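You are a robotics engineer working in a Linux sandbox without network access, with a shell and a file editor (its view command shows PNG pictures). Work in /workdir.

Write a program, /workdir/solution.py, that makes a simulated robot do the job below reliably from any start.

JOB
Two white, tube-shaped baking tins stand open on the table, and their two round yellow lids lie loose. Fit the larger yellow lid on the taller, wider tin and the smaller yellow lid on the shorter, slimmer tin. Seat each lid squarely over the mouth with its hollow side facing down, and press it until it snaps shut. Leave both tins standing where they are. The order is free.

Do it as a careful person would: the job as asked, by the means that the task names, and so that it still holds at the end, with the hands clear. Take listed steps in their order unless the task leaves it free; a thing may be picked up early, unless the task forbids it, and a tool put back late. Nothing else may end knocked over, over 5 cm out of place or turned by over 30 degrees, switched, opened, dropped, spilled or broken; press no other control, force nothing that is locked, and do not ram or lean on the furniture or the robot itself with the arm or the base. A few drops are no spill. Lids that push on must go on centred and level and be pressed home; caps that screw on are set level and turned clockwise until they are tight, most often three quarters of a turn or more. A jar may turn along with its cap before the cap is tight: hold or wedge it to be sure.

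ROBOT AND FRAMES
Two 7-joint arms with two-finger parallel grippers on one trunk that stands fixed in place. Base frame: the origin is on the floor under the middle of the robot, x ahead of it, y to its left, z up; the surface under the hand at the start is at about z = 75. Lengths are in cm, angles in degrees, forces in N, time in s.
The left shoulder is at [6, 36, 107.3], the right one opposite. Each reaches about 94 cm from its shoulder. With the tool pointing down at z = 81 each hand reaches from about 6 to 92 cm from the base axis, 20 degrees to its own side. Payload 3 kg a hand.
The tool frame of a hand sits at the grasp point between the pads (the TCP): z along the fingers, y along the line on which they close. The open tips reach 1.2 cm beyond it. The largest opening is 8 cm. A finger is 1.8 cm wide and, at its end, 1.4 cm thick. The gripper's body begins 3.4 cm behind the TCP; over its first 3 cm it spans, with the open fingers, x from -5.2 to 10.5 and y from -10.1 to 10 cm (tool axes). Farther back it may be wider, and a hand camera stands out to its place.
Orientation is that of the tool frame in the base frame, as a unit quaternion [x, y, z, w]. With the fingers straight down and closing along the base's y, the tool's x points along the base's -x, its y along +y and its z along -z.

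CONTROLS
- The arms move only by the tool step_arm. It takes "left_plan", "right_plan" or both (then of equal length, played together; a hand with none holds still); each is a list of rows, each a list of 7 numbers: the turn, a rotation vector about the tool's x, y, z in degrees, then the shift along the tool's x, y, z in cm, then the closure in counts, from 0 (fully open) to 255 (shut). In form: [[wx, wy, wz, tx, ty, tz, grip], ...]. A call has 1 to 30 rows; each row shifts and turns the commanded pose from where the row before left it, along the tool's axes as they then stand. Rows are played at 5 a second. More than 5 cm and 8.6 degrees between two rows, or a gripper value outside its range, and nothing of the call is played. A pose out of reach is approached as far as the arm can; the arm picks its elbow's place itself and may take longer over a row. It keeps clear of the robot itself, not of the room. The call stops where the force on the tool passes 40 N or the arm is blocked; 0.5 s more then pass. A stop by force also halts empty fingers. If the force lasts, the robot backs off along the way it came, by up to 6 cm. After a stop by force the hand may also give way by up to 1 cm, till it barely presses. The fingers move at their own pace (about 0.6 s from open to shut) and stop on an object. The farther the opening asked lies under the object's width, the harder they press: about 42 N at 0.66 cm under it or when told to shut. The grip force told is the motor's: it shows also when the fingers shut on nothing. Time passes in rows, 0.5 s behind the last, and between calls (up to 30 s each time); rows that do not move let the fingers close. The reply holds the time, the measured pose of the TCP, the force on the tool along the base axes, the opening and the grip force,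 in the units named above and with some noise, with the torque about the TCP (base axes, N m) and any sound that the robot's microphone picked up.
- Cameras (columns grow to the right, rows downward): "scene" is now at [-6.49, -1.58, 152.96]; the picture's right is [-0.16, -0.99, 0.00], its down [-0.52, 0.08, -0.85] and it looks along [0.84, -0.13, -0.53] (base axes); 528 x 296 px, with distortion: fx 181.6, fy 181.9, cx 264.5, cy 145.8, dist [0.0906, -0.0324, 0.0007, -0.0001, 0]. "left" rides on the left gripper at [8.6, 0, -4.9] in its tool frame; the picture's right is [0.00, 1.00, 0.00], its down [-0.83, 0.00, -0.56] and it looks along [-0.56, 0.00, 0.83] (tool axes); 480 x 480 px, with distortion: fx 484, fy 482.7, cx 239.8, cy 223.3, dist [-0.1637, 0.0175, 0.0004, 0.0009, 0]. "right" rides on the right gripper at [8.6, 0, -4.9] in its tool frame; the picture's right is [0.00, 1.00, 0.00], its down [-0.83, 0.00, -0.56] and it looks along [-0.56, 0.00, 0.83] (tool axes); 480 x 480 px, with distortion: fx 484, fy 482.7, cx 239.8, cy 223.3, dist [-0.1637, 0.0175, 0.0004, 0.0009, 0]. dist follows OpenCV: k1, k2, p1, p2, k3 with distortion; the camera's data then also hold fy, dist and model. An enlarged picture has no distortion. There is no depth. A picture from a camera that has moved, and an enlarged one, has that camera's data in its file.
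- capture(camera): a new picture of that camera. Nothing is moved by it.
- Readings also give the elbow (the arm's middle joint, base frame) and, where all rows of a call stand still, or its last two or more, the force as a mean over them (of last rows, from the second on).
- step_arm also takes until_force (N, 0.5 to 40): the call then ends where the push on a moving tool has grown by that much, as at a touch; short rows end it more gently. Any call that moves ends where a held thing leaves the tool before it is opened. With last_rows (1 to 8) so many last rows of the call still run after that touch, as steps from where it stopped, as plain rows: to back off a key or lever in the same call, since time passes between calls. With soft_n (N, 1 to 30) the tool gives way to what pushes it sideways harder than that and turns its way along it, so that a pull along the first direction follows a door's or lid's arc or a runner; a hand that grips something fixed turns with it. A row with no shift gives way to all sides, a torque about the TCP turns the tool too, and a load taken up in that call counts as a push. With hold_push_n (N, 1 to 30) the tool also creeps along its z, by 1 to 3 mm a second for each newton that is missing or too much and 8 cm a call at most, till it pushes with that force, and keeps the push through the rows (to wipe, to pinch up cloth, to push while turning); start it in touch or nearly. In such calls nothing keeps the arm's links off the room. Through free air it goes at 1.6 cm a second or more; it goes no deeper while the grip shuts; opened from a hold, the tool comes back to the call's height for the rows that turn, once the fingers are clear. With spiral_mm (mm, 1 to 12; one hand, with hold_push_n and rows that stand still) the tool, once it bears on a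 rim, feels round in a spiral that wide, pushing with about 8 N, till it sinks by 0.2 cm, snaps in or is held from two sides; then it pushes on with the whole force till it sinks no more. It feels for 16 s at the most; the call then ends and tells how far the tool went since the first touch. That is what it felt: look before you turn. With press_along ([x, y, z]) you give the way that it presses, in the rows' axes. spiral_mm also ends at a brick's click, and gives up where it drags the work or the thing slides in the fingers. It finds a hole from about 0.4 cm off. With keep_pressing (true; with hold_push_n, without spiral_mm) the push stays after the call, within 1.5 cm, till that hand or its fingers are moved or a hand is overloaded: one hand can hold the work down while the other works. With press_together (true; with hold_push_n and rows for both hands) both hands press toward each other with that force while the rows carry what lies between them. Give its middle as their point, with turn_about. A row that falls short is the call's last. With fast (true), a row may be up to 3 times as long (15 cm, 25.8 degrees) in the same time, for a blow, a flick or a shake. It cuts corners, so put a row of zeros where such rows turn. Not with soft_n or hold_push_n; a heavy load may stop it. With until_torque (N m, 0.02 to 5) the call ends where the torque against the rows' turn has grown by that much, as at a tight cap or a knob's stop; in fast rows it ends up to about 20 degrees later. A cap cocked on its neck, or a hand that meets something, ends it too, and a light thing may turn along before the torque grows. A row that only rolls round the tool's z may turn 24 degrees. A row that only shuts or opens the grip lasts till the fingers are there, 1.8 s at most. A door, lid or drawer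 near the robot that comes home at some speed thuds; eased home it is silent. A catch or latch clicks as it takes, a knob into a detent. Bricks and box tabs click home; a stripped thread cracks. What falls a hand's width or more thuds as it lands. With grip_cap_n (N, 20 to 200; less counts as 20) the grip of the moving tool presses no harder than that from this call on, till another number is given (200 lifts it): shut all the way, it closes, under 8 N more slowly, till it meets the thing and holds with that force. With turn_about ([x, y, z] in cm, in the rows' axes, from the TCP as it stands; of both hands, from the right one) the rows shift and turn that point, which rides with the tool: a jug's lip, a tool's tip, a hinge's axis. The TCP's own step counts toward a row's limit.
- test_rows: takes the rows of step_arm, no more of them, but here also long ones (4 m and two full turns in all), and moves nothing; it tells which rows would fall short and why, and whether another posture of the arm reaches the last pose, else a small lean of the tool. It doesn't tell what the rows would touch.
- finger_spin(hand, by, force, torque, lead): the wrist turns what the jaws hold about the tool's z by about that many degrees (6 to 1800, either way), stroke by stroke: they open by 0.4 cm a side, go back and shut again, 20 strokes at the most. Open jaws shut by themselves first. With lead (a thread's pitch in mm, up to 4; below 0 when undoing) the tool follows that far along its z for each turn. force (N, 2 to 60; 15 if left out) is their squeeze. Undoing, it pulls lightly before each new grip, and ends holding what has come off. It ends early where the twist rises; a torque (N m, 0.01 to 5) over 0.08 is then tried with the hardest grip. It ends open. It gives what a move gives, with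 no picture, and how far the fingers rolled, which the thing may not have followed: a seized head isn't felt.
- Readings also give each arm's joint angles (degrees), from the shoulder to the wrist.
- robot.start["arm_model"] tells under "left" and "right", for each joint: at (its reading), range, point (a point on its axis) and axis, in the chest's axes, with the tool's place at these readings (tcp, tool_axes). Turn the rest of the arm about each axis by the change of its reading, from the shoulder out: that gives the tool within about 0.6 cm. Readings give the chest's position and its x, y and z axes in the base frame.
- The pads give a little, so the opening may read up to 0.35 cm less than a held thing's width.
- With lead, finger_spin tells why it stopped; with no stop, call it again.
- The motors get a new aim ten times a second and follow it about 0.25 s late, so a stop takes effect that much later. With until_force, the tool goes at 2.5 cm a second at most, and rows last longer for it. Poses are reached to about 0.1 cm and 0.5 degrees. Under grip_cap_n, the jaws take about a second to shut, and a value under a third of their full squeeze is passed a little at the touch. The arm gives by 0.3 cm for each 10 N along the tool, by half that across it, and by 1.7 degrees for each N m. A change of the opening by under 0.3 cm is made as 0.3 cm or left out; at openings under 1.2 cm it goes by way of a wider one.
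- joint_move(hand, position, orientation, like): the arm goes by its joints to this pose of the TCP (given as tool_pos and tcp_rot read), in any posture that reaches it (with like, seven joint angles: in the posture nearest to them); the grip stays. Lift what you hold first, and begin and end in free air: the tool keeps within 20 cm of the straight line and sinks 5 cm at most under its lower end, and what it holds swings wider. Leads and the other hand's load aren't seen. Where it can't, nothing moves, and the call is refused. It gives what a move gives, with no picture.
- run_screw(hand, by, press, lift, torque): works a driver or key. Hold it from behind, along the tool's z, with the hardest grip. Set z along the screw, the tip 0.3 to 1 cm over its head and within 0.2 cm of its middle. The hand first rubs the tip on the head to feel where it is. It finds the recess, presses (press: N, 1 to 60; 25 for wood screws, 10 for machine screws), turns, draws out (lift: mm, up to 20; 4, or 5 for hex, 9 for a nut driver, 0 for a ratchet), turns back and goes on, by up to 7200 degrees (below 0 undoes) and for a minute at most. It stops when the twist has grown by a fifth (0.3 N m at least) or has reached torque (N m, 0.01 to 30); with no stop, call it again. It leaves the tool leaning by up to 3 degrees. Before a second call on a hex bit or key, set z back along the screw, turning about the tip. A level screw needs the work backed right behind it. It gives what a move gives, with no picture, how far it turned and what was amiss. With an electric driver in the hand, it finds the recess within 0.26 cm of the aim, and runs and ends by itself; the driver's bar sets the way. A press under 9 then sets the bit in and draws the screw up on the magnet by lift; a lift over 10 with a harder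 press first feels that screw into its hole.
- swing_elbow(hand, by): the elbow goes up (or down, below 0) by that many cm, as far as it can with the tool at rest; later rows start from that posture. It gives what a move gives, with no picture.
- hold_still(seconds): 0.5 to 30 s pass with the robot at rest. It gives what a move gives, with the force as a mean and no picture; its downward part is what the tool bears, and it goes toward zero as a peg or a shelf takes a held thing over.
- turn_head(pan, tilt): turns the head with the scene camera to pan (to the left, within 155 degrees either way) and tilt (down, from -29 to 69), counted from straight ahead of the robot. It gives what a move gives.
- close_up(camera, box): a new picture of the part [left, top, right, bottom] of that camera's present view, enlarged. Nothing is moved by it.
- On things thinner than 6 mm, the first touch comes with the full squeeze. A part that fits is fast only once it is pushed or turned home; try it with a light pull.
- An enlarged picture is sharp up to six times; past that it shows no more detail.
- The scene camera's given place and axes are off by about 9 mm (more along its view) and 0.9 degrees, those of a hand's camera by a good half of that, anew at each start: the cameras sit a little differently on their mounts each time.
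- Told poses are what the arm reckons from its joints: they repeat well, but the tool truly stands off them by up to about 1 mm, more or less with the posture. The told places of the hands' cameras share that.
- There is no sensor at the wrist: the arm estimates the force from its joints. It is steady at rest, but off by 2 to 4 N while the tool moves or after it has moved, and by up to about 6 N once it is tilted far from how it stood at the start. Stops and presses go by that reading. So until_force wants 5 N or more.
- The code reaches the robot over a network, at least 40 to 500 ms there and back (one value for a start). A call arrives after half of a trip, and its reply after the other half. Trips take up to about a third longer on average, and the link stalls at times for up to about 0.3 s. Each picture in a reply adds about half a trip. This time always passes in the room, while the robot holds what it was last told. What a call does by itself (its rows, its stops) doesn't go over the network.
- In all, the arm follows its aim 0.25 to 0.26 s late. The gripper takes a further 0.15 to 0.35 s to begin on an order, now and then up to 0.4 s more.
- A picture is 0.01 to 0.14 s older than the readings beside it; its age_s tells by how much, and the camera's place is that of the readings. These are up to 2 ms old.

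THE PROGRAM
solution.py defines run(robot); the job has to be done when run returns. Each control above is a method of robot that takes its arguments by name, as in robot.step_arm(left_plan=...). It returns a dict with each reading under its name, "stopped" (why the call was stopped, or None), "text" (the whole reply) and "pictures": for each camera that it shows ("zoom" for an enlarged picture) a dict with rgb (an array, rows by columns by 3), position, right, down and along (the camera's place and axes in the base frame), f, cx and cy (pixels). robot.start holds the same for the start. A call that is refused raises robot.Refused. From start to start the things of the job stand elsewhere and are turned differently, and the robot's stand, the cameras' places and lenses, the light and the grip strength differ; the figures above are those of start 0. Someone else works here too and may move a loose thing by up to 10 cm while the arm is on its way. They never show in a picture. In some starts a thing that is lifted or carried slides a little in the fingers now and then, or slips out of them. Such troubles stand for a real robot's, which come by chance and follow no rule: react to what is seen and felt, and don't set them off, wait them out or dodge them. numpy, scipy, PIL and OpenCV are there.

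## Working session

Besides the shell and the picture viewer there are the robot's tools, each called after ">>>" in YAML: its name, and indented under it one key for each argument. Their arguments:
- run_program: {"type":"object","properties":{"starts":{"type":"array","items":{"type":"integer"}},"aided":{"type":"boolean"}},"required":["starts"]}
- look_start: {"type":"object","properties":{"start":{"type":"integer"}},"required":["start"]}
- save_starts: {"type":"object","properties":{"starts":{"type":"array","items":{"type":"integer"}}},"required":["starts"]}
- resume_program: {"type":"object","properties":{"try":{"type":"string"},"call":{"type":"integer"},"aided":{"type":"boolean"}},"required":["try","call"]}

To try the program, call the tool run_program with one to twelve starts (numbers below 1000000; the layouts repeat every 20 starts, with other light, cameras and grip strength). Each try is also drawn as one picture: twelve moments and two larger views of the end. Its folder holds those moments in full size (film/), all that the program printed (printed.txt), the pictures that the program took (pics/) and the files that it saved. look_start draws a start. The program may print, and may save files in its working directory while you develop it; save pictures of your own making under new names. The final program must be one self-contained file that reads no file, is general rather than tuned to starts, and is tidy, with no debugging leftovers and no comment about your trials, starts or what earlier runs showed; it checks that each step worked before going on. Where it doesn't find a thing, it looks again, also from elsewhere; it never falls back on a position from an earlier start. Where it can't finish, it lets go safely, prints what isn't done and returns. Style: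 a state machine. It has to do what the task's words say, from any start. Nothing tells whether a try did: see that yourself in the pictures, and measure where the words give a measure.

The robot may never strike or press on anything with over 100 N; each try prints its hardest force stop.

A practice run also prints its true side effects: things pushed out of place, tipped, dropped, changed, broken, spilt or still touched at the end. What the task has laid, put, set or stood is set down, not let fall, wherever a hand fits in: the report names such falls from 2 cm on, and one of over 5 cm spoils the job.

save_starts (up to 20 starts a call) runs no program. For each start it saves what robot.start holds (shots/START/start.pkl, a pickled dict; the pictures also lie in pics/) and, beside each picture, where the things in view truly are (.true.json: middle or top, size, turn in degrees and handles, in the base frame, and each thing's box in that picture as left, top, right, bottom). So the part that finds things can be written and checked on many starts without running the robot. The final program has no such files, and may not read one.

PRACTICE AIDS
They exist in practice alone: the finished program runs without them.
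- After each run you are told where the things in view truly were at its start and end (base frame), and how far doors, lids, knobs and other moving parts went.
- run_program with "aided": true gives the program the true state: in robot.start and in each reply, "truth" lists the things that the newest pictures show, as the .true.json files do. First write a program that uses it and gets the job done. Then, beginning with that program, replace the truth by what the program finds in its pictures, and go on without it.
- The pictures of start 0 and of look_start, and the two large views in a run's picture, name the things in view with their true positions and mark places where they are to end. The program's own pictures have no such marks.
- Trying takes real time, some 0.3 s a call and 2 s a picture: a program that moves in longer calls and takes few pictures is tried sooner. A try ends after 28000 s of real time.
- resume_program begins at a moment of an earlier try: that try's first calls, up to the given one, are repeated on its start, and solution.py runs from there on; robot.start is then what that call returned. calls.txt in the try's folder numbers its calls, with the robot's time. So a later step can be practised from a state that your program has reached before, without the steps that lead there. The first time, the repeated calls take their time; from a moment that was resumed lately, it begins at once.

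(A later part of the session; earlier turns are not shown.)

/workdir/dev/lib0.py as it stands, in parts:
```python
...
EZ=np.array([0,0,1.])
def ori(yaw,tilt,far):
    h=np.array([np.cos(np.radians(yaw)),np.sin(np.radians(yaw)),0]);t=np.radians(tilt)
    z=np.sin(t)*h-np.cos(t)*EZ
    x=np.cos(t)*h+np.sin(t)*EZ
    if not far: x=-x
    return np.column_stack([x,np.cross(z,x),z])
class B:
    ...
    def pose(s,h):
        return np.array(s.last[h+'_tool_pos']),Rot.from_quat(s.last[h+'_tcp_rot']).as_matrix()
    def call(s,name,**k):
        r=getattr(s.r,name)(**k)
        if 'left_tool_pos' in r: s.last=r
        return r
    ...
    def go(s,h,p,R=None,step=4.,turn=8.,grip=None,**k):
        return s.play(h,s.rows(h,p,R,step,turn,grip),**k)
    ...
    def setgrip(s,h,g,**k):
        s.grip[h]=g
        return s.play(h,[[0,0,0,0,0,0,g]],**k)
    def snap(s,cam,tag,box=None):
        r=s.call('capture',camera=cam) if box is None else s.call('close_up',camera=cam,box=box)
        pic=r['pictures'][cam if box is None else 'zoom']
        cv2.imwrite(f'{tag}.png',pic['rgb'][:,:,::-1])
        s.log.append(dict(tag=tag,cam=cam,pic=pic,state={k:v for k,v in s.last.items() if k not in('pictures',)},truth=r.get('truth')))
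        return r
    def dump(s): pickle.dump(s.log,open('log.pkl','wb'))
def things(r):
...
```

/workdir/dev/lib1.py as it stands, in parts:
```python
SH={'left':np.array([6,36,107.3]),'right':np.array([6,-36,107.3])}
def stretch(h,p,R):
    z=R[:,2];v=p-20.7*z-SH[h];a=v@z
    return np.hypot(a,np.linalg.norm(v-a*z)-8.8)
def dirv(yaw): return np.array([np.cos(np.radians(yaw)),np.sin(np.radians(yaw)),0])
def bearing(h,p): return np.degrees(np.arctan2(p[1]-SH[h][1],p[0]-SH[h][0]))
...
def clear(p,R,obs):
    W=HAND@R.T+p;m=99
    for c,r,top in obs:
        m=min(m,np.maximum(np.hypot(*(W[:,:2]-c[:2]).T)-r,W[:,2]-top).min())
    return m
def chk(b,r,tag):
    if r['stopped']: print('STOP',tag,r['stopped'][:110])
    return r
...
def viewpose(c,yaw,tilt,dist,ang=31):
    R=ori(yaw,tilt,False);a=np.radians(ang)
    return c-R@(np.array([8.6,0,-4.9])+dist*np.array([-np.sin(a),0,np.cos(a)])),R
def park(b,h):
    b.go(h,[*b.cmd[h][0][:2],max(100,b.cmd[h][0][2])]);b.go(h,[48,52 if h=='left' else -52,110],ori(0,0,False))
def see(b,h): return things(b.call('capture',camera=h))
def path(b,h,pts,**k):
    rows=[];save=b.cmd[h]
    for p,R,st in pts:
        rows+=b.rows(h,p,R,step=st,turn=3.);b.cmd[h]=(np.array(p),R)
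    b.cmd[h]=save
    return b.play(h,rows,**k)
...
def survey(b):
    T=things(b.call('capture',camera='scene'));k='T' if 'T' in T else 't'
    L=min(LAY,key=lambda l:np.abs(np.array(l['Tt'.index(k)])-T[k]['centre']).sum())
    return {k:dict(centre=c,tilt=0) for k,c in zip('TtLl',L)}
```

>>> run_program:
  starts: [61,62,63,64,65,67,70,73,74,77,78,79]
  aided: true

```text
start 61: the program ran to its end; ended at 159 s after 131 calls; force stops 0; side effects: none; picture: runs/024_start61/film.png
truly, at the start (base frame, cm): cocoa tin middle [57.8, 6.9, 81.3], turned 173.0 degrees; empty baking powder tin middle [54.6, -26.5, 80.0], turned 155.0 degrees; lid middle [60.0, 21.0, 75.9], turned -90.0 degrees; lid middle [82.0, 32.0, 85.3], turned -80.0 degrees; choc spread jar middle [82.0, 32.0, 80.5], turned -80.0 degrees; teaspoon middle [80.0, 20.0, 75.7], turned -15.0 degrees; lid middle [58.0, -7.0, 75.9], turned -90.0 degrees
truly, at the end (base frame, cm): cocoa tin middle [57.8, 6.9, 81.3], turned 173.0 degrees; empty baking powder tin middle [54.6, -26.5, 80.0], turned 155.0 degrees; lid middle [54.8, -26.5, 85.2], turned -118.0 degrees
truly, parts that move: dial turns from 0 (shut) to 355 (open) degrees: 0 at the start, 0 to 0 on the way, 0 at the end; kitchen scale tare button slides from 0 (shut) to 2 (open) mm: -0 at the start, -0 to -0 on the way, -0 at the end

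start 62: the program ran to its end; ended at 126 s after 95 calls; force stops 0; side effects: none; picture: runs/024_start62/film.png
truly, at the start (base frame, cm): cocoa tin middle [64.1, 14.0, 81.3], turned 89.0 degrees; empty baking powder tin middle [64.3, -24.7, 80.0], turned 15.0 degrees; lid middle [70.0, 26.0, 75.9], turned -90.0 degrees; lid middle [68.0, -2.0, 75.9], turned -90.0 degrees; lid middle [92.0, 37.0, 85.3], turned -80.0 degrees
truly, at the end (base frame, cm): cocoa tin middle [64.1, 14.0, 81.3], turned 90.0 degrees; empty baking powder tin middle [64.3, -24.7, 80.0], turned 15.0 degrees; lid middle [64.3, -24.7, 84.5], turned -101.0 degrees

start 63: the program ran to its end; ended at 119 s after 102 calls; force stops 0; side effects: none; picture: runs/024_start63/film.png
truly, at the start (base frame, cm): cocoa tin middle [80.3, -5.7, 81.3], turned -34.0 degrees; empty baking powder tin middle [72.9, -43.1, 80.0], turned 49.0 degrees; lid middle [63.0, -12.0, 75.9], turned -90.0 degrees
truly, at the end (base frame, cm): cocoa tin middle [80.3, -5.7, 81.3], turned -34.0 degrees; empty baking powder tin middle [72.9, -43.1, 80.0], turned 49.0 degrees; lid middle [72.9, -43.1, 84.5], turned -113.0 degrees
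truly, parts that move: kitchen scale tare button slides from 0 (shut) to 2 (open) mm: -0 at the start, -0 to -0 on the way, -0 at the end

start 64: the program ran to its end; ended at 165 s after 139 calls; force stops 0; side effects: none; picture: runs/024_start64/film.png
truly, at the start (base frame, cm): cocoa tin middle [66.8, 7.4, 81.3], turned 175.0 degrees; empty baking powder tin middle [48.5, -32.8, 80.0], turned -32.0 degrees; lid middle [67.0, 42.0, 85.3], turned -80.0 degrees; choc spread jar middle [67.0, 42.0, 80.5], turned -80.0 degrees; teaspoon middle [65.0, 30.0, 75.7], turned -15.0 degrees; salt drum lid middle [91.5, 30.5, 92.8], turned -65.0 degrees; lid middle [45.0, 31.0, 75.9], turned -90.0 degrees; wooden spoon middle [78.0, -42.5, 75.8], turned 2.0 degrees; mug middle [83.9, 16.3, 79.8], turned -20.0 degrees; salt drum middle [91.5, 30.5, 84.0], turned -65.0 degrees; checked tea towel middle [77.9, -15.7, 75.2], its own corners [[72.0, -34.5, 75.1], [71.9, -34.4, 75.3], [97.4, -18.5, 75.3], [97.5, -18.6, 75.1]], 51% lying open; lid middle [43.0, 3.0, 75.9], turned -90.0 degrees; baking tray middle [80.0, -61.5, 75.9], turned 0.0 degrees; tablespoon middle [91.0, -35.6, 75.4], turned -174.0 degrees; steel mixing bowl middle [87.6, -8.5, 80.2], turned -90.0 degrees
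truly, at the end (base frame, cm): cocoa tin middle [66.9, 7.4, 81.3], turned 175.0 degrees; empty baking powder tin middle [48.5, -32.8, 80.0], turned -32.0 degrees; lid middle [48.5, -32.8, 84.5], turned -139.0 degrees; lid middle [67.0, 42.0, 85.3], turned -80.0 degrees; choc spread jar middle [67.0, 42.0, 80.5], turned -80.0 degrees; kitchen scale tare button middle [70.8, 54.9, 76.9], slid to -0.0 (shut 0.0, open 0.2); dial middle [65.0, 79.5, 79.8], turned to 0.0 degrees (shut 0.0, open 355.0)
truly, parts that move: dial turns from 0 (shut) to 355 (open) degrees: 0 at the start, 0 to 0 on the way, 0 at the end; kitchen scale tare button slides from 0 (shut) to 2 (open) mm: -0 at the start, -0 to -0 on the way, -0 at the end

start 65: the program ran to its end; ended at 158 s after 135 calls; force stops 0; side effects: none; picture: runs/024_start65/film.png
truly, at the start (base frame, cm): cocoa tin middle [88.0, 11.2, 81.3], turned -149.0 degrees; empty baking powder tin middle [63.4, -22.9, 80.0], turned 39.0 degrees; lid middle [65.0, 26.0, 75.9], turned -90.0 degrees; lid middle [87.0, 37.0, 85.3], turned -80.0 degrees; choc spread jar middle [87.0, 37.0, 80.5], turned -80.0 degrees; teaspoon middle [85.0, 25.0, 75.7], turned -15.0 degrees; lid middle [63.0, -2.0, 75.9], turned -90.0 degrees
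truly, at the end (base frame, cm): cocoa tin middle [88.0, 11.2, 81.3], turned -149.0 degrees; empty baking powder tin middle [63.4, -22.9, 80.0], turned 39.0 degrees; lid middle [63.4, -22.9, 84.5], turned -107.0 degrees
truly, parts that move: kitchen scale tare button slides from 0 (shut) to 2 (open) mm: -0 at the start, -0 to -0 on the way, -0 at the end

start 67: the program ran to its end; ended at 140 s after 95 calls; force stops 0; side effects: none; picture: runs/024_start67/film.png
truly, at the start (base frame, cm): cocoa tin middle [66.5, -0.5, 81.3], turned 99.0 degrees; empty baking powder tin middle [65.1, -35.7, 80.0], turned 103.0 degrees; lid middle [63.0, -12.0, 75.9], turned -90.0 degrees
truly, at the end (base frame, cm): cocoa tin middle [66.5, -0.5, 81.3], turned 99.0 degrees; empty baking powder tin middle [65.1, -35.7, 80.0], turned 103.0 degrees; lid middle [65.3, -35.7, 85.4], turned -134.0 degrees

start 70: the program ran to its end; ended at 105 s after 102 calls; force stops 0; side effects: none; picture: runs/024_start70/film.png
truly, at the start (base frame, cm): cocoa tin middle [67.8, 10.8, 81.3], turned -122.0 degrees; empty baking powder tin middle [79.1, -11.5, 80.0], turned 28.0 degrees; lid middle [68.0, -2.0, 75.9], turned -90.0 degrees; lid middle [70.0, 26.0, 75.9], turned -90.0 degrees
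truly, at the end (base frame, cm): cocoa tin middle [67.8, 10.8, 81.3], turned -122.0 degrees; empty baking powder tin middle [79.1, -11.5, 80.0], turned 28.0 degrees

start 73: the program ran to its end; ended at 110 s after 102 calls; force stops 0; side effects: none; picture: runs/024_start73/film.png
truly, at the start (base frame, cm): cocoa tin middle [69.2, 31.1, 81.3], turned -6.0 degrees; empty baking powder tin middle [67.2, -40.8, 80.0], turned -98.0 degrees; lid middle [63.0, -7.0, 75.9], turned -90.0 degrees; lid middle [65.0, 21.0, 75.9], turned -90.0 degrees; lid middle [87.0, 32.0, 85.3], turned -80.0 degrees
truly, at the end (base frame, cm): cocoa tin middle [69.2, 31.1, 81.3], turned -6.0 degrees; empty baking powder tin middle [67.2, -40.8, 80.0], turned -98.0 degrees; lid middle [67.2, -40.8, 84.5], turned -115.0 degrees; lid middle [69.2, 31.1, 87.0], turned -117.0 degrees
truly, parts that move: kitchen scale tare button slides from 0 (shut) to 2 (open) mm: -0 at the start, -0 to -0 on the way, -0 at the end; dial turns from 0 (shut) to 355 (open) degrees: 0 at the start, 0 to 0 on the way, 0 at the end

start 74: the program ran to its end; ended at 112 s after 102 calls; force stops 0; side effects: none; picture: runs/024_start74/film.png
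truly, at the start (base frame, cm): cocoa tin middle [76.1, 9.0, 81.3], turned -34.0 degrees; empty baking powder tin middle [77.0, -1.2, 80.0], turned 177.0 degrees; lid middle [63.0, -7.0, 75.9], turned -90.0 degrees; lid middle [65.0, 21.0, 75.9], turned -90.0 degrees; lid middle [87.0, 32.0, 85.3], turned -80.0 degrees
truly, at the end (base frame, cm): cocoa tin middle [76.1, 9.0, 81.3], turned -34.0 degrees; empty baking powder tin middle [77.0, -1.2, 80.0], turned 177.0 degrees

start 77: the program ran to its end; ended at 62 s after 61 calls; force stops 0; side effects: none; picture: runs/024_start77/film.png
truly, at the start (base frame, cm): cocoa tin middle [55.8, 7.6, 81.3], turned -99.0 degrees; empty baking powder tin middle [71.3, -20.2, 80.0], turned 146.0 degrees; lid middle [65.0, 26.0, 75.9], turned -90.0 degrees; lid middle [63.0, -2.0, 75.9], turned -90.0 degrees; lid middle [87.0, 37.0, 85.3], turned -80.0 degrees; choc spread jar middle [87.0, 37.0, 80.5], turned -80.0 degrees; teaspoon middle [85.0, 25.0, 75.7], turned -15.0 degrees
truly, at the end (base frame, cm): cocoa tin middle [55.8, 7.6, 81.3], turned -99.0 degrees; empty baking powder tin middle [71.3, -20.2, 80.0], turned 146.0 degrees; lid middle [63.0, -2.0, 75.9], turned -90.0 degrees; checked tea towel middle [97.9, -20.7, 75.2], its own corners [[92.0, -39.5, 75.1], [91.9, -39.4, 75.3], [117.4, -23.5, 75.3], [117.5, -23.6, 75.1]], 51% lying open; lid middle [77.9, 9.0, 75.9], turned -120.0 degrees; steel mixing bowl middle [107.6, -13.5, 80.2], turned -90.0 degrees

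start 78: the program ran to its end; ended at 160 s after 135 calls; force stops 0; side effects: none; picture: runs/024_start78/film.png
truly, at the start (base frame, cm): cocoa tin middle [55.4, 9.9, 81.3], turned 131.0 degrees; empty baking powder tin middle [68.9, -24.0, 80.0], turned -101.0 degrees; lid middle [60.0, 26.0, 75.9], turned -90.0 degrees; lid middle [82.0, 37.0, 85.3], turned -80.0 degrees; lid middle [58.0, -2.0, 75.9], turned -90.0 degrees; teaspoon middle [80.0, 25.0, 75.7], turned -15.0 degrees; choc spread jar middle [82.0, 37.0, 80.5], turned -80.0 degrees
truly, at the end (base frame, cm): cocoa tin middle [55.4, 9.8, 81.3], turned 131.0 degrees; empty baking powder tin middle [68.9, -24.0, 80.0], turned -101.0 degrees; lid middle [68.9, -24.0, 84.5], turned -169.0 degrees; lid middle [82.0, 37.0, 85.3], turned -80.0 degrees
truly, parts that move: dial turns from 0 (shut) to 355 (open) degrees: 0 at the start, 0 to 0 on the way, 0 at the end; kitchen scale tare button slides from 0 (shut) to 2 (open) mm: -0 at the start, -0 to -0 on the way, -0 at the end

start 79: the program ran to its end; ended at 138 s after 122 calls; force stops 0; side effects: none; picture: runs/024_start79/film.png
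truly, at the start (base frame, cm): cocoa tin middle [84.4, -5.8, 81.3], turned -156.0 degrees; empty baking powder tin middle [67.1, -31.8, 80.0], turned -167.0 degrees; lid middle [82.0, 27.0, 85.3], turned -80.0 degrees; lid middle [60.0, 16.0, 75.9], turned -90.0 degrees; choc spread jar middle [82.0, 27.0, 80.5], turned -80.0 degrees; teaspoon middle [80.0, 15.0, 75.7], turned -15.0 degrees; lid middle [58.0, -12.0, 75.9], turned -90.0 degrees; kitchen scale tare button middle [85.8, 39.9, 76.9], slid to -0.0 (shut 0.0, open 0.2); salt drum lid middle [106.5, 15.5, 92.8], turned -65.0 degrees; mug middle [98.9, 1.3, 79.8], turned -20.0 degrees
truly, at the end (base frame, cm): cocoa tin middle [84.4, -5.8, 81.3], turned -156.0 degrees; empty baking powder tin middle [67.1, -31.8, 80.0], turned -167.0 degrees; lid middle [67.1, -31.8, 84.5], turned -109.0 degrees
truly, parts that move: kitchen scale tare button slides from 0 (shut) to 2 (open) mm: -0 at the start, -0 to -0 on the way, -0 at the end
```

```bash
cd /workdir/runs; for d in 024_*; do echo "== $d"; grep -v track $d/out.txt | sed -e 's/the force on the tool changed by as much as was asked; the.*/force/' -e 's/stopped in row//' -e 's/; the commanded.*//' -e "s/'name': 'lid', //" -e "s/'size.*'yaw/yaw/" -e "s/, 'foot.*//" | cut -c1-110; done
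```

```text
== 024_start61
STOP lift  4 (left hand): the held thing left the tool
{'centre': [59.2, 21.6, 75.9], yaw': -85.0, 'tilt': 0
T left tilt 0 err [ 0.  -0.1  0. ] 0 7.42 10.0
 on ([57.8, 6.9, 87.1], 0) [57.8, 6.9, 81.3]
 press tilt 0 [ 0.04  0.01 -0.11] [-8.7, 3.5, 25.1]  ['heard: snap']
 end ([57.8, 6.9, 87.0], 0)
STOP carry  4 (right hand): the held thing left the tool
{'centre': [56.9, -12.2, 75.9], yaw': -108.0, 'tilt': 0
t right tilt 0 err [ 0.1 -0.1  0. ] 0 6.74 22.7
 on ([54.8, -26.5, 85.2], 11) [54.6, -26.5, 80.0]
== 024_start62
T left tilt 0 err [0.1 0.  0. ] 0 7.91 17.0
STOP seat  5 (left hand): force
 on ([64.3, 13.9, 87.7], 11) [64.1, 14.0, 81.3]
t right tilt 0 err [0. 0. 0.] 0 6.76 28.3
 on ([64.3, -24.7, 84.6], 0) [64.3, -24.7, 80.0]
 press tilt 0 [ 0.1   0.14 -0.12] [-7.1, 3.1, 26.6]  ['heard: snap']
 end ([64.3, -24.7, 84.5], 0)
== 024_start63
T right tilt 2 err [0.  0.1 0. ] 0 7.9 31.4
 on ([80.3, -5.7, 87.6], 3) [80.3, -5.7, 81.3]
 press tilt 6 [ 0.03 -0.   -0.09] [-6.4, -2.9, 23.0]  ['heard: snap']
 end ([80.3, -5.7, 87.0], 0)
t right tilt 0 err [0.  0.1 0. ] 1 6.76 40.7
 on ([72.9, -43.1, 84.6], 0) [72.9, -43.1, 80.0]
 press tilt 0 [ 0.04 -0.04 -0.05] [-8.7, -0.8, 26.0]  ['heard: snap']
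 end ([72.9, -43.1, 84.5], 0)
== 024_start64
STOP lift  3 (left hand): the held thing left the tool
{'centre': [48.8, 31.0, 75.9], yaw': -142.0, 'tilt': 0
STOP carry  3 (left hand): the held thing left the tool
{'centre': [62.6, 23.0, 75.9], yaw': -175.0, 'tilt': 0
T left tilt 0 err [0. 0. 0.] 0 7.58 17.1
STOP seat  5 (left hand): force
 on ([66.9, 7.5, 88.0], 5) [66.8, 7.4, 81.3]
 press tilt 0 [ 0.08  0.   -0.09] [-6.9, 4.3, 27.5]  ['heard: snap']
 end ([66.9, 7.4, 87.0], 0)
t right tilt 0 err [0. 0. 0.] 0 6.69 24.0
 on ([48.5, -32.8, 84.6], 0) [48.5, -32.8, 80.0]
 press tilt 0 [ 0.11  0.03 -0.04] [0.1, 0.3, 2.5]  21 (right hand): force
 end ([48.5, -32.8, 84.5], 0)
== 024_start65
STOP lift  4 (left hand): the held thing left the tool
{'centre': [74.6, 24.3, 75.9], yaw': 132.0, 'tilt': 0
no grip 7.4
T left tilt 12 err [-0.1  0.   0. ] 0 7.86 32.6
STOP near  2 (left hand): the held thing left the tool
 on ([109.1, 5.7, 75.9], 0) [88.0, 11.2, 81.3]
 press tilt 22 [-0.04 -0.02 -1.6 ] [0.8, 0.2, 0.1]  []
 end ([109.1, 5.7, 75.9], 0)
t right tilt 0 err [0.  0.1 0. ] 0 6.7 32.0
 on ([63.4, -22.9, 84.6], 0) [63.4, -22.9, 80.0]
 press tilt 0 [ 0.16 -0.02 -0.06] [0.6, 0.3, 4.6]  24 (right hand): force
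 end ([63.4, -22.9, 84.5], 0)
== 024_start67
T left tilt 0 err [0.1 0.  0. ] 0 7.91 19.1
 on ([66.5, -0.5, 87.1], 0) [66.5, -0.5, 81.3]
 press tilt 0 [-0.02 -0.05 -0.12] [-7.0, 5.9, 28.6]  ['heard: snap']
 end ([66.5, -0.5, 87.0], 0)
t right tilt 0 err [0. 0. 0.] 0 6.75 32.5
 on ([65.3, -35.7, 85.4], 10) [65.1, -35.7, 80.0]
== 024_start70
T left tilt 0 err [ 0.  -0.1  0. ] 0 7.91 25.4
 on ([67.8, 10.8, 87.1], 0) [67.8, 10.8, 81.3]
 press tilt 0 [ 0.01  0.05 -0.07] [-7.0, 3.4, 26.9]  ['heard: snap']
 end ([67.8, 10.8, 87.0], 0)
t right tilt 0 err [0. 0. 0.] 0 6.78 33.0
STOP seat  5 (right hand): force
 on ([79.1, -11.5, 84.6], 0) [79.1, -11.5, 80.0]
 press tilt 0 [0.08 0.02 0.01] [-6.4, -3.8, 23.5]  ['heard: snap']
 end ([79.1, -11.5, 84.5], 0)
== 024_start73
T left tilt 0 err [-0.1  0.1  0. ] 0 7.9 26.3
 on ([69.2, 31.1, 87.1], 0) [69.2, 31.1, 81.3]
 press tilt 0 [ 0.11 -0.07 -0.09] [-8.1, 0.3, 25.7]  ['heard: snap']
 end ([69.2, 31.1, 87.0], 0)
t right tilt 0 err [0.1 0.  0. ] 0 6.78 33.4
STOP seat  5 (right hand): force
 on ([67.2, -40.8, 84.6], 0) [67.2, -40.8, 80.0]
 press tilt 0 [ 0.13  0.01 -0.02] [0.7, 0.5, 5.0]  24 (right hand): force
 end ([67.2, -40.8, 84.5], 0)
== 024_start74
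T left tilt 0 err [0.1 0.  0. ] 0 7.89 21.9
 on ([76.1, 9.0, 87.7], 4) [76.1, 9.0, 81.3]
 press tilt 0 [ 0.03  0.   -0.2 ] [-7.1, 0.9, 21.8]  ['heard: snap']
 end ([76.1, 9.0, 87.0], 0)
t right tilt 0 err [0. 0. 0.] 0 6.78 29.2
STOP seat  5 (right hand): force
 on ([77.0, -1.2, 84.6], 0) [77.0, -1.2, 80.0]
 press tilt 0 [ 0.12  0.01 -0.08] [-5.8, -4.4, 23.6]  ['heard: snap']
 end ([77.0, -1.2, 84.5], 0)
== 024_start77
STOP carry  5 (left hand): the held thing left the tool
{'centre': [77.9, 9.0, 75.9], yaw': -120.0, 'tilt': 180
EXC StopIteration()
== 024_start78
STOP lift  5 (left hand): the held thing left the tool
{'centre': [64.6, 26.7, 75.9], yaw': -94.0, 'tilt': 0
no grip 7.48
T left tilt 0 err [0.  0.1 0. ] 0 7.9 14.9
STOP seat  5 (left hand): force
 on ([55.4, 9.9, 87.8], 4) [55.4, 9.9, 81.3]
 press tilt 0 [ 0.08 -0.01 -0.09] [0.1, -0.8, -1.2]  24 (left hand): force
 end ([55.4, 9.8, 87.0], 0)
t right tilt 0 err [0. 0. 0.] 0 6.78 23.0
 on ([68.9, -24.0, 84.6], 0) [68.9, -24.0, 80.0]
 press tilt 0 [ 0.19 -0.01  0.  ] [1.5, -0.9, 2.3]  24 (right hand): force
 end ([68.9, -24.0, 84.5], 0)
== 024_start79
STOP carry  6 (right hand): the held thing left the tool
{'centre': [67.7, 3.0, 75.9], yaw': -125.0, 'tilt': 0
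no grip 7.42
no grip 7.4
t right tilt 0 err [-0.1 -0.1  0. ] 0 6.76 30.6
STOP seat  5 (right hand): force
 on ([67.1, -31.8, 84.6], 0) [67.1, -31.8, 80.0]
 press tilt 0 [ 0.07  0.03 -0.13] [-8.6, -1.7, 26.2]  ['heard: snap']
 end ([67.1, -31.8, 84.5], 0)
```

```bash
cd /workdir/dev; cat > e18.py <<'E'
import builtins
OUT=open('out.txt','w')
def print(*a): builtins.print(*a,file=OUT,flush=True)
def run(robot):
    b=B(robot)
    try: main(robot,b)
    except Exception as e: print('EXC',repr(e))
    b.dump()
def f(S,k): return S.get(k) and (S[k]['centre'],S[k]['tilt'])
def main(robot,b):
    for h in SH: park(b,h)
    b.call('turn_head',pan=0,tilt=45);T=survey(b)
    lk,tk,rt,top,rl='L','T',3.9,87.6,4.3
    tc=np.r_[T[tk]['centre'][:2],top];lc=np.array(T[lk]['centre'])
    h=min(SH,key=lambda h:max(np.linalg.norm((p-SH[h])[:2]) for p in (tc,lc)))
    obs=[(np.array(T['T']['centre']),4.3,88.2),(np.array(T['t']['centre']),3.4,85.6)]
    for att in range(8):
        lc=np.array(T[lk]['centre']);tc=np.r_[T[tk]['centre'][:2],top];yaw=bearing(h,tc);D=dirv(yaw)
        if T[lk]['tilt']>5: print('not flat',T[lk]['centre'],T[lk]['tilt']);return
        ys=sorted(np.arange(-120,121,7),key=lambda y:abs(y-bearing(h,lc)))
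        gy=next(y for y in ys if min(clear(np.r_[lc[:2],77.7]-a*dirv(y),ori(y,0,False),obs) for a in (1.2,3))>.7)
        R=ori(gy,0,False);d=dirv(gy)
        b.go(h,[*b.cmd[h][0][:2],98]);b.go(h,np.r_[lc[:2],95]-1.4*d,R);T.update(things(b.snap(h,f'lid{att}')))
        if np.abs(np.array(T[lk]['centre'])-lc).max()>.3: print('MOVED',f(T,lk));continue
        p=np.r_[lc[:2],78]-1.4*d
        b.go(h,p+[0,0,.8],R,grip=90);r=b.go(h,p-[0,0,.8],R,step=.2,until_force=5);z0=b.pose(h)[0][2]
        print('touch %.2f'%z0,bool(r['stopped']),r[h+'_force'][2],end=' ') if 0 else None
        b.go(h,np.r_[p[:2],z0+.6],R);b.go(h,np.r_[p[:2],z0+.6]-1.3*d,R,grip=0)
        q=np.r_[p[:2],z0-.15];b.go(h,q-1.3*d,R,step=.4);ez=b.pose(h)[0][2]-q[2];q[2]-=ez*.7
        b.go(h,q+.25*d,R,step=.3);z1=b.pose(h)[0][2];L1=see(b,h)[lk]
        b.go(h,q+.25*d-[0,0,.35],R);z2=b.pose(h)[0][2]
        b.setgrip(h,16);r=b.setgrip(h,16);L2=things(b.snap(h,f'grip{att}'))[lk];pp=b.pose(h)[0]
        print('touch %.2f ez %.2f push %.2f rest %.2f ahead %.2f %.2f'%(z0,ez,z1-z0,z2-z0,(L1['centre']-pp)@d,(L2['centre']-pp)@d),r[h+'_width'],r[h+'_grip_force'],r[h+'_force'][2])
        if r[h+'_grip_force']<5: b.setgrip(h,0);b.go(h,p+[0,0,15]);T.update(see(b,h));continue
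        off=R.T@(L2['centre']-pp);N=off+R.T@(-rt*d-.9*EZ)
        for tilt in range(0,23,1):
            R2=ori(yaw,tilt,False);goal=tc-(rt+.05*(tilt>3))*D-R2@N
            if stretch(h,goal,R2)<71: break
        r=chk(b,b.go(h,[pp[0],pp[1],goal[2]+3],R),'lift')
        if not r['stopped']: r=chk(b,b.go(h,goal+[0,0,3],R2),'carry')
        if not r['stopped']:
            S=things(b.snap(h,f'held{att}'));print('held tilt',tilt,f(S,lk),r[h+'_width'],r[h+'_grip_force'])
            r=chk(b,b.go(h,goal+[0,0,.5],R2,step=2),'near')
        if not r['stopped']:
            r=chk(b,b.go(h,goal-[0,0,.4]-(b.pose(h)[0]-b.cmd[h][0])*[1,1,0],R2,step=.3,until_force=6),'seat')
        b.setgrip(h,0);b.go(h,[*b.cmd[h][0][:2],103]);S=things(b.snap(h,f'on{att}'));T.update(S);print(' ->',f(S,lk),f(S,tk))
        if lk not in S:
            b.go(h,[tc[0]-18,tc[1]+5,116],ori(0,0,False));S=things(b.snap(h,f'search{att}'));T.update(S);print(' search',f(S,lk))
            if lk not in S: return
        if S[lk]['centre'][2]>80: break
    else: return
    for it in range(4):
        if S[lk]['tilt']<6: break
        over,rise=[(.25,1.),(.25,0),(.4,1.4),(.4,.5)][it]
        tc=np.r_[S[tk]['centre'][:2],top];lc=np.array(S[lk]['centre']);a=np.radians(S[lk]['tilt'])
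        u=(lc-tc)*[1,1,0];u/=np.linalg.norm(u)
        n=np.sin(a)*u+np.cos(a)*EZ;e=np.cos(a)*u-np.sin(a)*EZ
        C=lc+rl*e+.6*n
        uy=np.degrees(np.arctan2(u[1],u[0]));y2=yaw+(uy-yaw+45)%90-45
        half=.9 if abs(dirv(y2)@u)>.7 else 1.4
        for tilt in range(0,40,2):
            R=ori(y2,tilt,False)
            if stretch(h,C+u*2.5,R)<70.8 and stretch(h,C+u*.5,R)<70.8: break
        p=C+u*(half+.6);p[2]=C[2]-1.3+1.2
        b.go(h,[*p[:2],top+6],R,grip=255);chk(b,b.go(h,p,R,step=.5,until_force=8),'down')
        q=tc+u*(rl+half-over);q[2]=p[2]+rise
        r=chk(b,path(b,h,[(p-u*.7,R,.3),(q,R,.15)],until_force=8),'nudge')
        b.go(h,q+u*1.,R,step=.3);b.go(h,[*q[:2],top+6],R,grip=0)
        b.go(h,*viewpose(tc,yaw,12,24));S=things(b.snap(h,f'nudge{it}'));print(' nudge',tilt,round(uy-yaw),f(S,lk),f(S,tk))
E
cat lib0.py lib1.py e18.py > ../solution.py; cat > show.sh <<'E'
for d in /workdir/runs/$1_*; do echo "== $(basename $d)"; sed -e 's/the force on the tool changed by as much as was asked; the.*/force/' -e 's/stopped in row//' -e 's/; the commanded.*//' -e 's/the held thing left the tool/LOST/' $d/out.txt | cut -c1-${2:-130}; done
E
```

```text
(no output)
```

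>>> run_program:
  starts: [65,79,64,6,9,77]
  aided: true

```text
start 65: the program ran to its end; ended at 38 s after 28 calls; force stops 0; side effects: none; picture: runs/025_start65/film.png
truly, at the start (base frame, cm): cocoa tin middle [88.0, 11.2, 81.3], turned -149.0 degrees; empty baking powder tin middle [63.4, -22.9, 80.0], turned 39.0 degrees; lid middle [65.0, 26.0, 75.9], turned -90.0 degrees; lid middle [87.0, 37.0, 85.3], turned -80.0 degrees; choc spread jar middle [87.0, 37.0, 80.5], turned -80.0 degrees; teaspoon middle [85.0, 25.0, 75.7], turned -15.0 degrees; lid middle [63.0, -2.0, 75.9], turned -90.0 degrees
truly, at the end (base frame, cm): cocoa tin middle [88.0, 11.2, 81.3], turned -149.0 degrees; empty baking powder tin middle [63.4, -22.9, 80.0], turned 39.0 degrees; lid middle [88.0, 11.2, 87.1], turned -104.0 degrees; mug middle [103.9, 11.3, 79.8], turned -20.0 degrees; teaspoon middle [85.0, 25.0, 75.7], turned -15.0 degrees; lid middle [87.0, 37.0, 85.3], turned -80.0 degrees; choc spread jar middle [87.0, 37.0, 80.5], turned -80.0 degrees; salt drum middle [111.4, 25.5, 84.0], turned -65.0 degrees; lid middle [63.0, -2.0, 75.9], turned -90.0 degrees; steel mixing bowl middle [107.6, -13.5, 80.2], turned -90.0 degrees; chocolate-smeared mug middle [119.5, 5.8, 79.8], turned -39.0 degrees; checked tea towel middle [97.9, -20.7, 75.2], its own corners [[92.0, -39.5, 75.1], [91.9, -39.4, 75.3], [117.4, -23.5, 75.3], [117.5, -23.6, 75.1]], 51% lying open
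truly, parts that move: kitchen scale tare button slides from 0 (shut) to 2 (open) mm: -0 at the start, -0 to -0 on the way, -0 at the end

start 79: the program ran to its end; ended at 37 s after 28 calls; force stops 0; side effects: none; picture: runs/025_start79/film.png
truly, at the start (base frame, cm): cocoa tin middle [84.4, -5.8, 81.3], turned -156.0 degrees; empty baking powder tin middle [67.1, -31.8, 80.0], turned -167.0 degrees; lid middle [82.0, 27.0, 85.3], turned -80.0 degrees; lid middle [60.0, 16.0, 75.9], turned -90.0 degrees; choc spread jar middle [82.0, 27.0, 80.5], turned -80.0 degrees; teaspoon middle [80.0, 15.0, 75.7], turned -15.0 degrees; lid middle [58.0, -12.0, 75.9], turned -90.0 degrees; kitchen scale tare button middle [85.8, 39.9, 76.9], slid to -0.0 (shut 0.0, open 0.2); salt drum lid middle [106.5, 15.5, 92.8], turned -65.0 degrees; mug middle [98.9, 1.3, 79.8], turned -20.0 degrees
truly, at the end (base frame, cm): cocoa tin middle [84.4, -5.8, 81.3], turned -156.0 degrees; lid middle [84.4, -5.8, 87.1], turned -112.0 degrees; mug middle [98.9, 1.3, 79.8], turned -20.0 degrees; teaspoon middle [80.0, 15.0, 75.7], turned -15.0 degrees; salt drum lid middle [106.5, 15.5, 92.8], turned -65.0 degrees; steel mixing bowl middle [102.6, -23.5, 80.2], turned -90.0 degrees; lid middle [58.0, -12.0, 75.9], turned -90.0 degrees; lid middle [82.0, 27.0, 85.3], turned -80.0 degrees; checked tea towel middle [92.9, -30.7, 75.2], its own corners [[87.0, -49.5, 75.1], [86.9, -49.4, 75.3], [112.4, -33.5, 75.3], [112.4, -33.6, 75.1]], 51% lying open; salt drum middle [106.5, 15.5, 84.0], turned -65.0 degrees; chocolate-smeared mug middle [114.5, -4.2, 79.8], turned -39.0 degrees; choc spread jar middle [82.0, 27.0, 80.5], turned -80.0 degrees
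truly, parts that move: kitchen scale tare button slides from 0 (shut) to 2 (open) mm: -0 at the start, -0 to -0 on the way, -0 at the end

start 64: the program ran to its end; ended at 74 s after 49 calls; force stops 0; side effects: none; picture: runs/025_start64/film.png
truly, at the start (base frame, cm): cocoa tin middle [66.8, 7.4, 81.3], turned 175.0 degrees; empty baking powder tin middle [48.5, -32.8, 80.0], turned -32.0 degrees; lid middle [67.0, 42.0, 85.3], turned -80.0 degrees; choc spread jar middle [67.0, 42.0, 80.5], turned -80.0 degrees; teaspoon middle [65.0, 30.0, 75.7], turned -15.0 degrees; salt drum lid middle [91.5, 30.5, 92.8], turned -65.0 degrees; lid middle [45.0, 31.0, 75.9], turned -90.0 degrees; wooden spoon middle [78.0, -42.5, 75.8], turned 2.0 degrees; mug middle [83.9, 16.3, 79.8], turned -20.0 degrees; salt drum middle [91.5, 30.5, 84.0], turned -65.0 degrees; checked tea towel middle [77.9, -15.7, 75.2], its own corners [[72.0, -34.5, 75.1], [71.9, -34.4, 75.3], [97.4, -18.5, 75.3], [97.5, -18.6, 75.1]], 51% lying open; lid middle [43.0, 3.0, 75.9], turned -90.0 degrees; baking tray middle [80.0, -61.5, 75.9], turned 0.0 degrees; tablespoon middle [91.0, -35.6, 75.4], turned -174.0 degrees; steel mixing bowl middle [87.6, -8.5, 80.2], turned -90.0 degrees
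truly, at the end (base frame, cm): cocoa tin middle [65.9, 7.5, 81.3], turned 174.0 degrees; empty baking powder tin middle [48.5, -32.8, 80.0], turned -32.0 degrees; lid middle [65.9, 7.5, 87.1], turned -119.0 degrees; lid middle [43.0, 3.0, 75.9], turned -90.0 degrees; mug middle [83.9, 16.3, 79.8], turned -20.0 degrees; teaspoon middle [65.0, 30.0, 75.7], turned -15.0 degrees; lid middle [67.0, 42.0, 85.3], turned -80.0 degrees; choc spread jar middle [67.0, 42.0, 80.5], turned -80.0 degrees; steel mixing bowl middle [87.6, -8.5, 80.2], turned -90.0 degrees; checked tea towel middle [77.9, -15.7, 75.2], its own corners [[72.0, -34.5, 75.1], [71.9, -34.4, 75.3], [97.4, -18.5, 75.3], [97.5, -18.6, 75.1]], 51% lying open; salt drum middle [91.5, 30.5, 84.0], turned -65.0 degrees
truly, parts that move: dial turns from 0 (shut) to 355 (open) degrees: 0 at the start, 0 to 0 on the way, 0 at the end

start 6: the program ran to its end; ended at 82 s after 49 calls; force stops 0; side effects: none; picture: runs/025_start6/film.png
truly, at the start (base frame, cm): cocoa tin middle [86.7, 5.7, 81.3], turned 149.0 degrees; empty baking powder tin middle [66.6, -21.2, 80.0], turned 109.0 degrees; lid middle [65.0, 21.0, 75.9], turned -90.0 degrees; lid middle [63.0, -7.0, 75.9], turned -90.0 degrees; lid middle [87.0, 32.0, 85.3], turned -80.0 degrees
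truly, at the end (base frame, cm): cocoa tin middle [87.0, 5.8, 81.3], turned 147.0 degrees; empty baking powder tin middle [66.6, -21.2, 80.0], turned 109.0 degrees; lid middle [87.0, 5.8, 87.1], turned -96.0 degrees; lid middle [87.0, 32.0, 85.3], turned -80.0 degrees; teaspoon middle [85.0, 20.0, 75.7], turned -15.0 degrees; mug middle [103.9, 6.3, 79.8], turned -20.0 degrees; choc spread jar middle [87.0, 32.0, 80.5], turned -80.0 degrees; lid middle [63.0, -7.0, 75.9], turned -90.0 degrees; salt drum middle [111.5, 20.5, 84.0], turned -65.0 degrees; steel mixing bowl middle [107.6, -18.5, 80.2], turned -90.0 degrees
truly, parts that move: dial turns from 0 (shut) to 355 (open) degrees: 0 at the start, 0 to 0 on the way, 0 at the end

start 9: the program ran to its end; ended at 48 s after 35 calls; force stops 0; side effects: none; picture: runs/025_start9/film.png
truly, at the start (base frame, cm): cocoa tin middle [82.9, 1.6, 81.3], turned -25.0 degrees; empty baking powder tin middle [56.5, -30.5, 80.0], turned -105.0 degrees; lid middle [65.0, 21.0, 75.9], turned -90.0 degrees; lid middle [63.0, -7.0, 75.9], turned -90.0 degrees; lid middle [87.0, 32.0, 85.3], turned -80.0 degrees; teaspoon middle [85.0, 20.0, 75.7], turned -15.0 degrees; choc spread jar middle [87.0, 32.0, 80.5], turned -80.0 degrees
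truly, at the end (base frame, cm): cocoa tin middle [82.9, 1.5, 81.3], turned -23.0 degrees; empty baking powder tin middle [56.5, -30.5, 80.0], turned -105.0 degrees; lid middle [82.9, 1.6, 87.1], turned -91.0 degrees; lid middle [63.0, -7.0, 75.9], turned -90.0 degrees; teaspoon middle [85.0, 20.0, 75.7], turned -15.0 degrees; lid middle [87.0, 32.0, 85.3], turned -80.0 degrees; mug middle [103.9, 6.3, 79.8], turned -20.0 degrees; choc spread jar middle [87.0, 32.0, 80.5], turned -80.0 degrees; salt drum middle [111.5, 20.5, 84.0], turned -65.0 degrees; steel mixing bowl middle [107.6, -18.5, 80.2], turned -90.0 degrees
truly, parts that move: dial turns from 0 (shut) to 355 (open) degrees: 0 at the start, 0 to 0 on the way, 0 at the end

start 77: the program ran to its end; ended at 33 s after 28 calls; force stops 0; side effects: none; picture: runs/025_start77/film.png
truly, at the start (base frame, cm): cocoa tin middle [55.8, 7.6, 81.3], turned -99.0 degrees; empty baking powder tin middle [71.3, -20.2, 80.0], turned 146.0 degrees; lid middle [65.0, 26.0, 75.9], turned -90.0 degrees; lid middle [63.0, -2.0, 75.9], turned -90.0 degrees; lid middle [87.0, 37.0, 85.3], turned -80.0 degrees; choc spread jar middle [87.0, 37.0, 80.5], turned -80.0 degrees; teaspoon middle [85.0, 25.0, 75.7], turned -15.0 degrees
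truly, at the end (base frame, cm): cocoa tin middle [55.8, 7.6, 81.3], turned -98.0 degrees; empty baking powder tin middle [71.3, -20.2, 80.0], turned 146.0 degrees; lid middle [55.8, 7.6, 87.1], turned -115.0 degrees; lid middle [63.0, -2.0, 75.9], turned -90.0 degrees
truly, parts that move: kitchen scale tare button slides from 0 (shut) to 2 (open) mm: -0 at the start, -0 to -0 on the way, -0 at the end
```

```bash
bash /workdir/dev/show.sh 025
```

```text
== 025_start6
touch 78.00 ez -0.02 push -0.15 rest -0.33 ahead 1.51 1.73 7.77 20.7 5.7
held tilt 12 ([86.3, 5.9, 92.4], 12) 7.77 20.3
 -> ([86.3, 5.7, 88.0], 17) ([86.7, 5.7, 81.3], 0)
 nudge 6 201 ([86.5, 5.7, 88.0], 13) ([86.7, 5.7, 81.3], 0)
 nudge 6 201 ([86.7, 5.7, 87.9], 12) ([86.9, 5.7, 81.3], 0)
 nudge 8 201 ([87.0, 5.8, 87.1], 0) ([87.0, 5.8, 81.3], 0)
== 025_start64
touch 78.07 ez -0.06 push -0.13 rest -0.33 ahead 1.44 1.55 7.87 15.6 9.3
held tilt 0 ([67.2, 7.3, 91.4], 1) 7.68 16.8
STOP seat  4 (left hand): force
 -> ([67.5, 7.2, 88.1], 20) ([66.8, 7.4, 81.3], 0)
 nudge 0 9 ([66.6, 7.5, 87.9], 13) ([66.4, 7.5, 81.3], 0)
 nudge 0 25 ([66.2, 7.5, 87.8], 12) ([66.0, 7.5, 81.3], 0)
 nudge 0 25 ([65.9, 7.5, 87.1], 0) ([65.9, 7.5, 81.3], 0)
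== 025_start65
touch 78.03 ez -0.03 push -0.16 rest -0.32 ahead 1.49 1.50 7.86 21.0 2.7
held tilt 11 ([87.7, 11.3, 92.3], 11) 7.86 21.0
 -> ([88.0, 11.2, 87.1], 0) ([88.0, 11.2, 81.3], 0)
== 025_start77
touch 78.02 ez -0.04 push -0.19 rest -0.29 ahead 1.49 1.70 7.8 19.3 3.5
held tilt 0 ([55.8, 7.6, 91.4], 0) 7.8 18.8
 -> ([55.8, 7.6, 87.1], 0) ([55.8, 7.6, 81.3], 0)
== 025_start79
touch 77.97 ez -0.02 push -0.23 rest -0.31 ahead 1.43 1.42 7.87 21.1 2.4
held tilt 7 ([84.1, -6.1, 92.0], 7) 7.87 20.5
 -> ([84.4, -5.8, 87.1], 0) ([84.4, -5.8, 81.3], 0)
== 025_start9
touch 78.05 ez -0.03 push -0.15 rest -0.33 ahead 1.53 1.73 7.78 20.4 2.0
held tilt 7 ([82.9, 1.5, 91.9], 6) 7.6 18.8
 -> ([83.4, 1.3, 88.0], 17) ([82.9, 1.6, 81.3], 0)
STOP down  10 (left hand): force
STOP nudge  4 (left hand): force
 nudge 38 -7 ([82.9, 1.6, 87.1], 0) ([82.9, 1.5, 81.3], 0)
```

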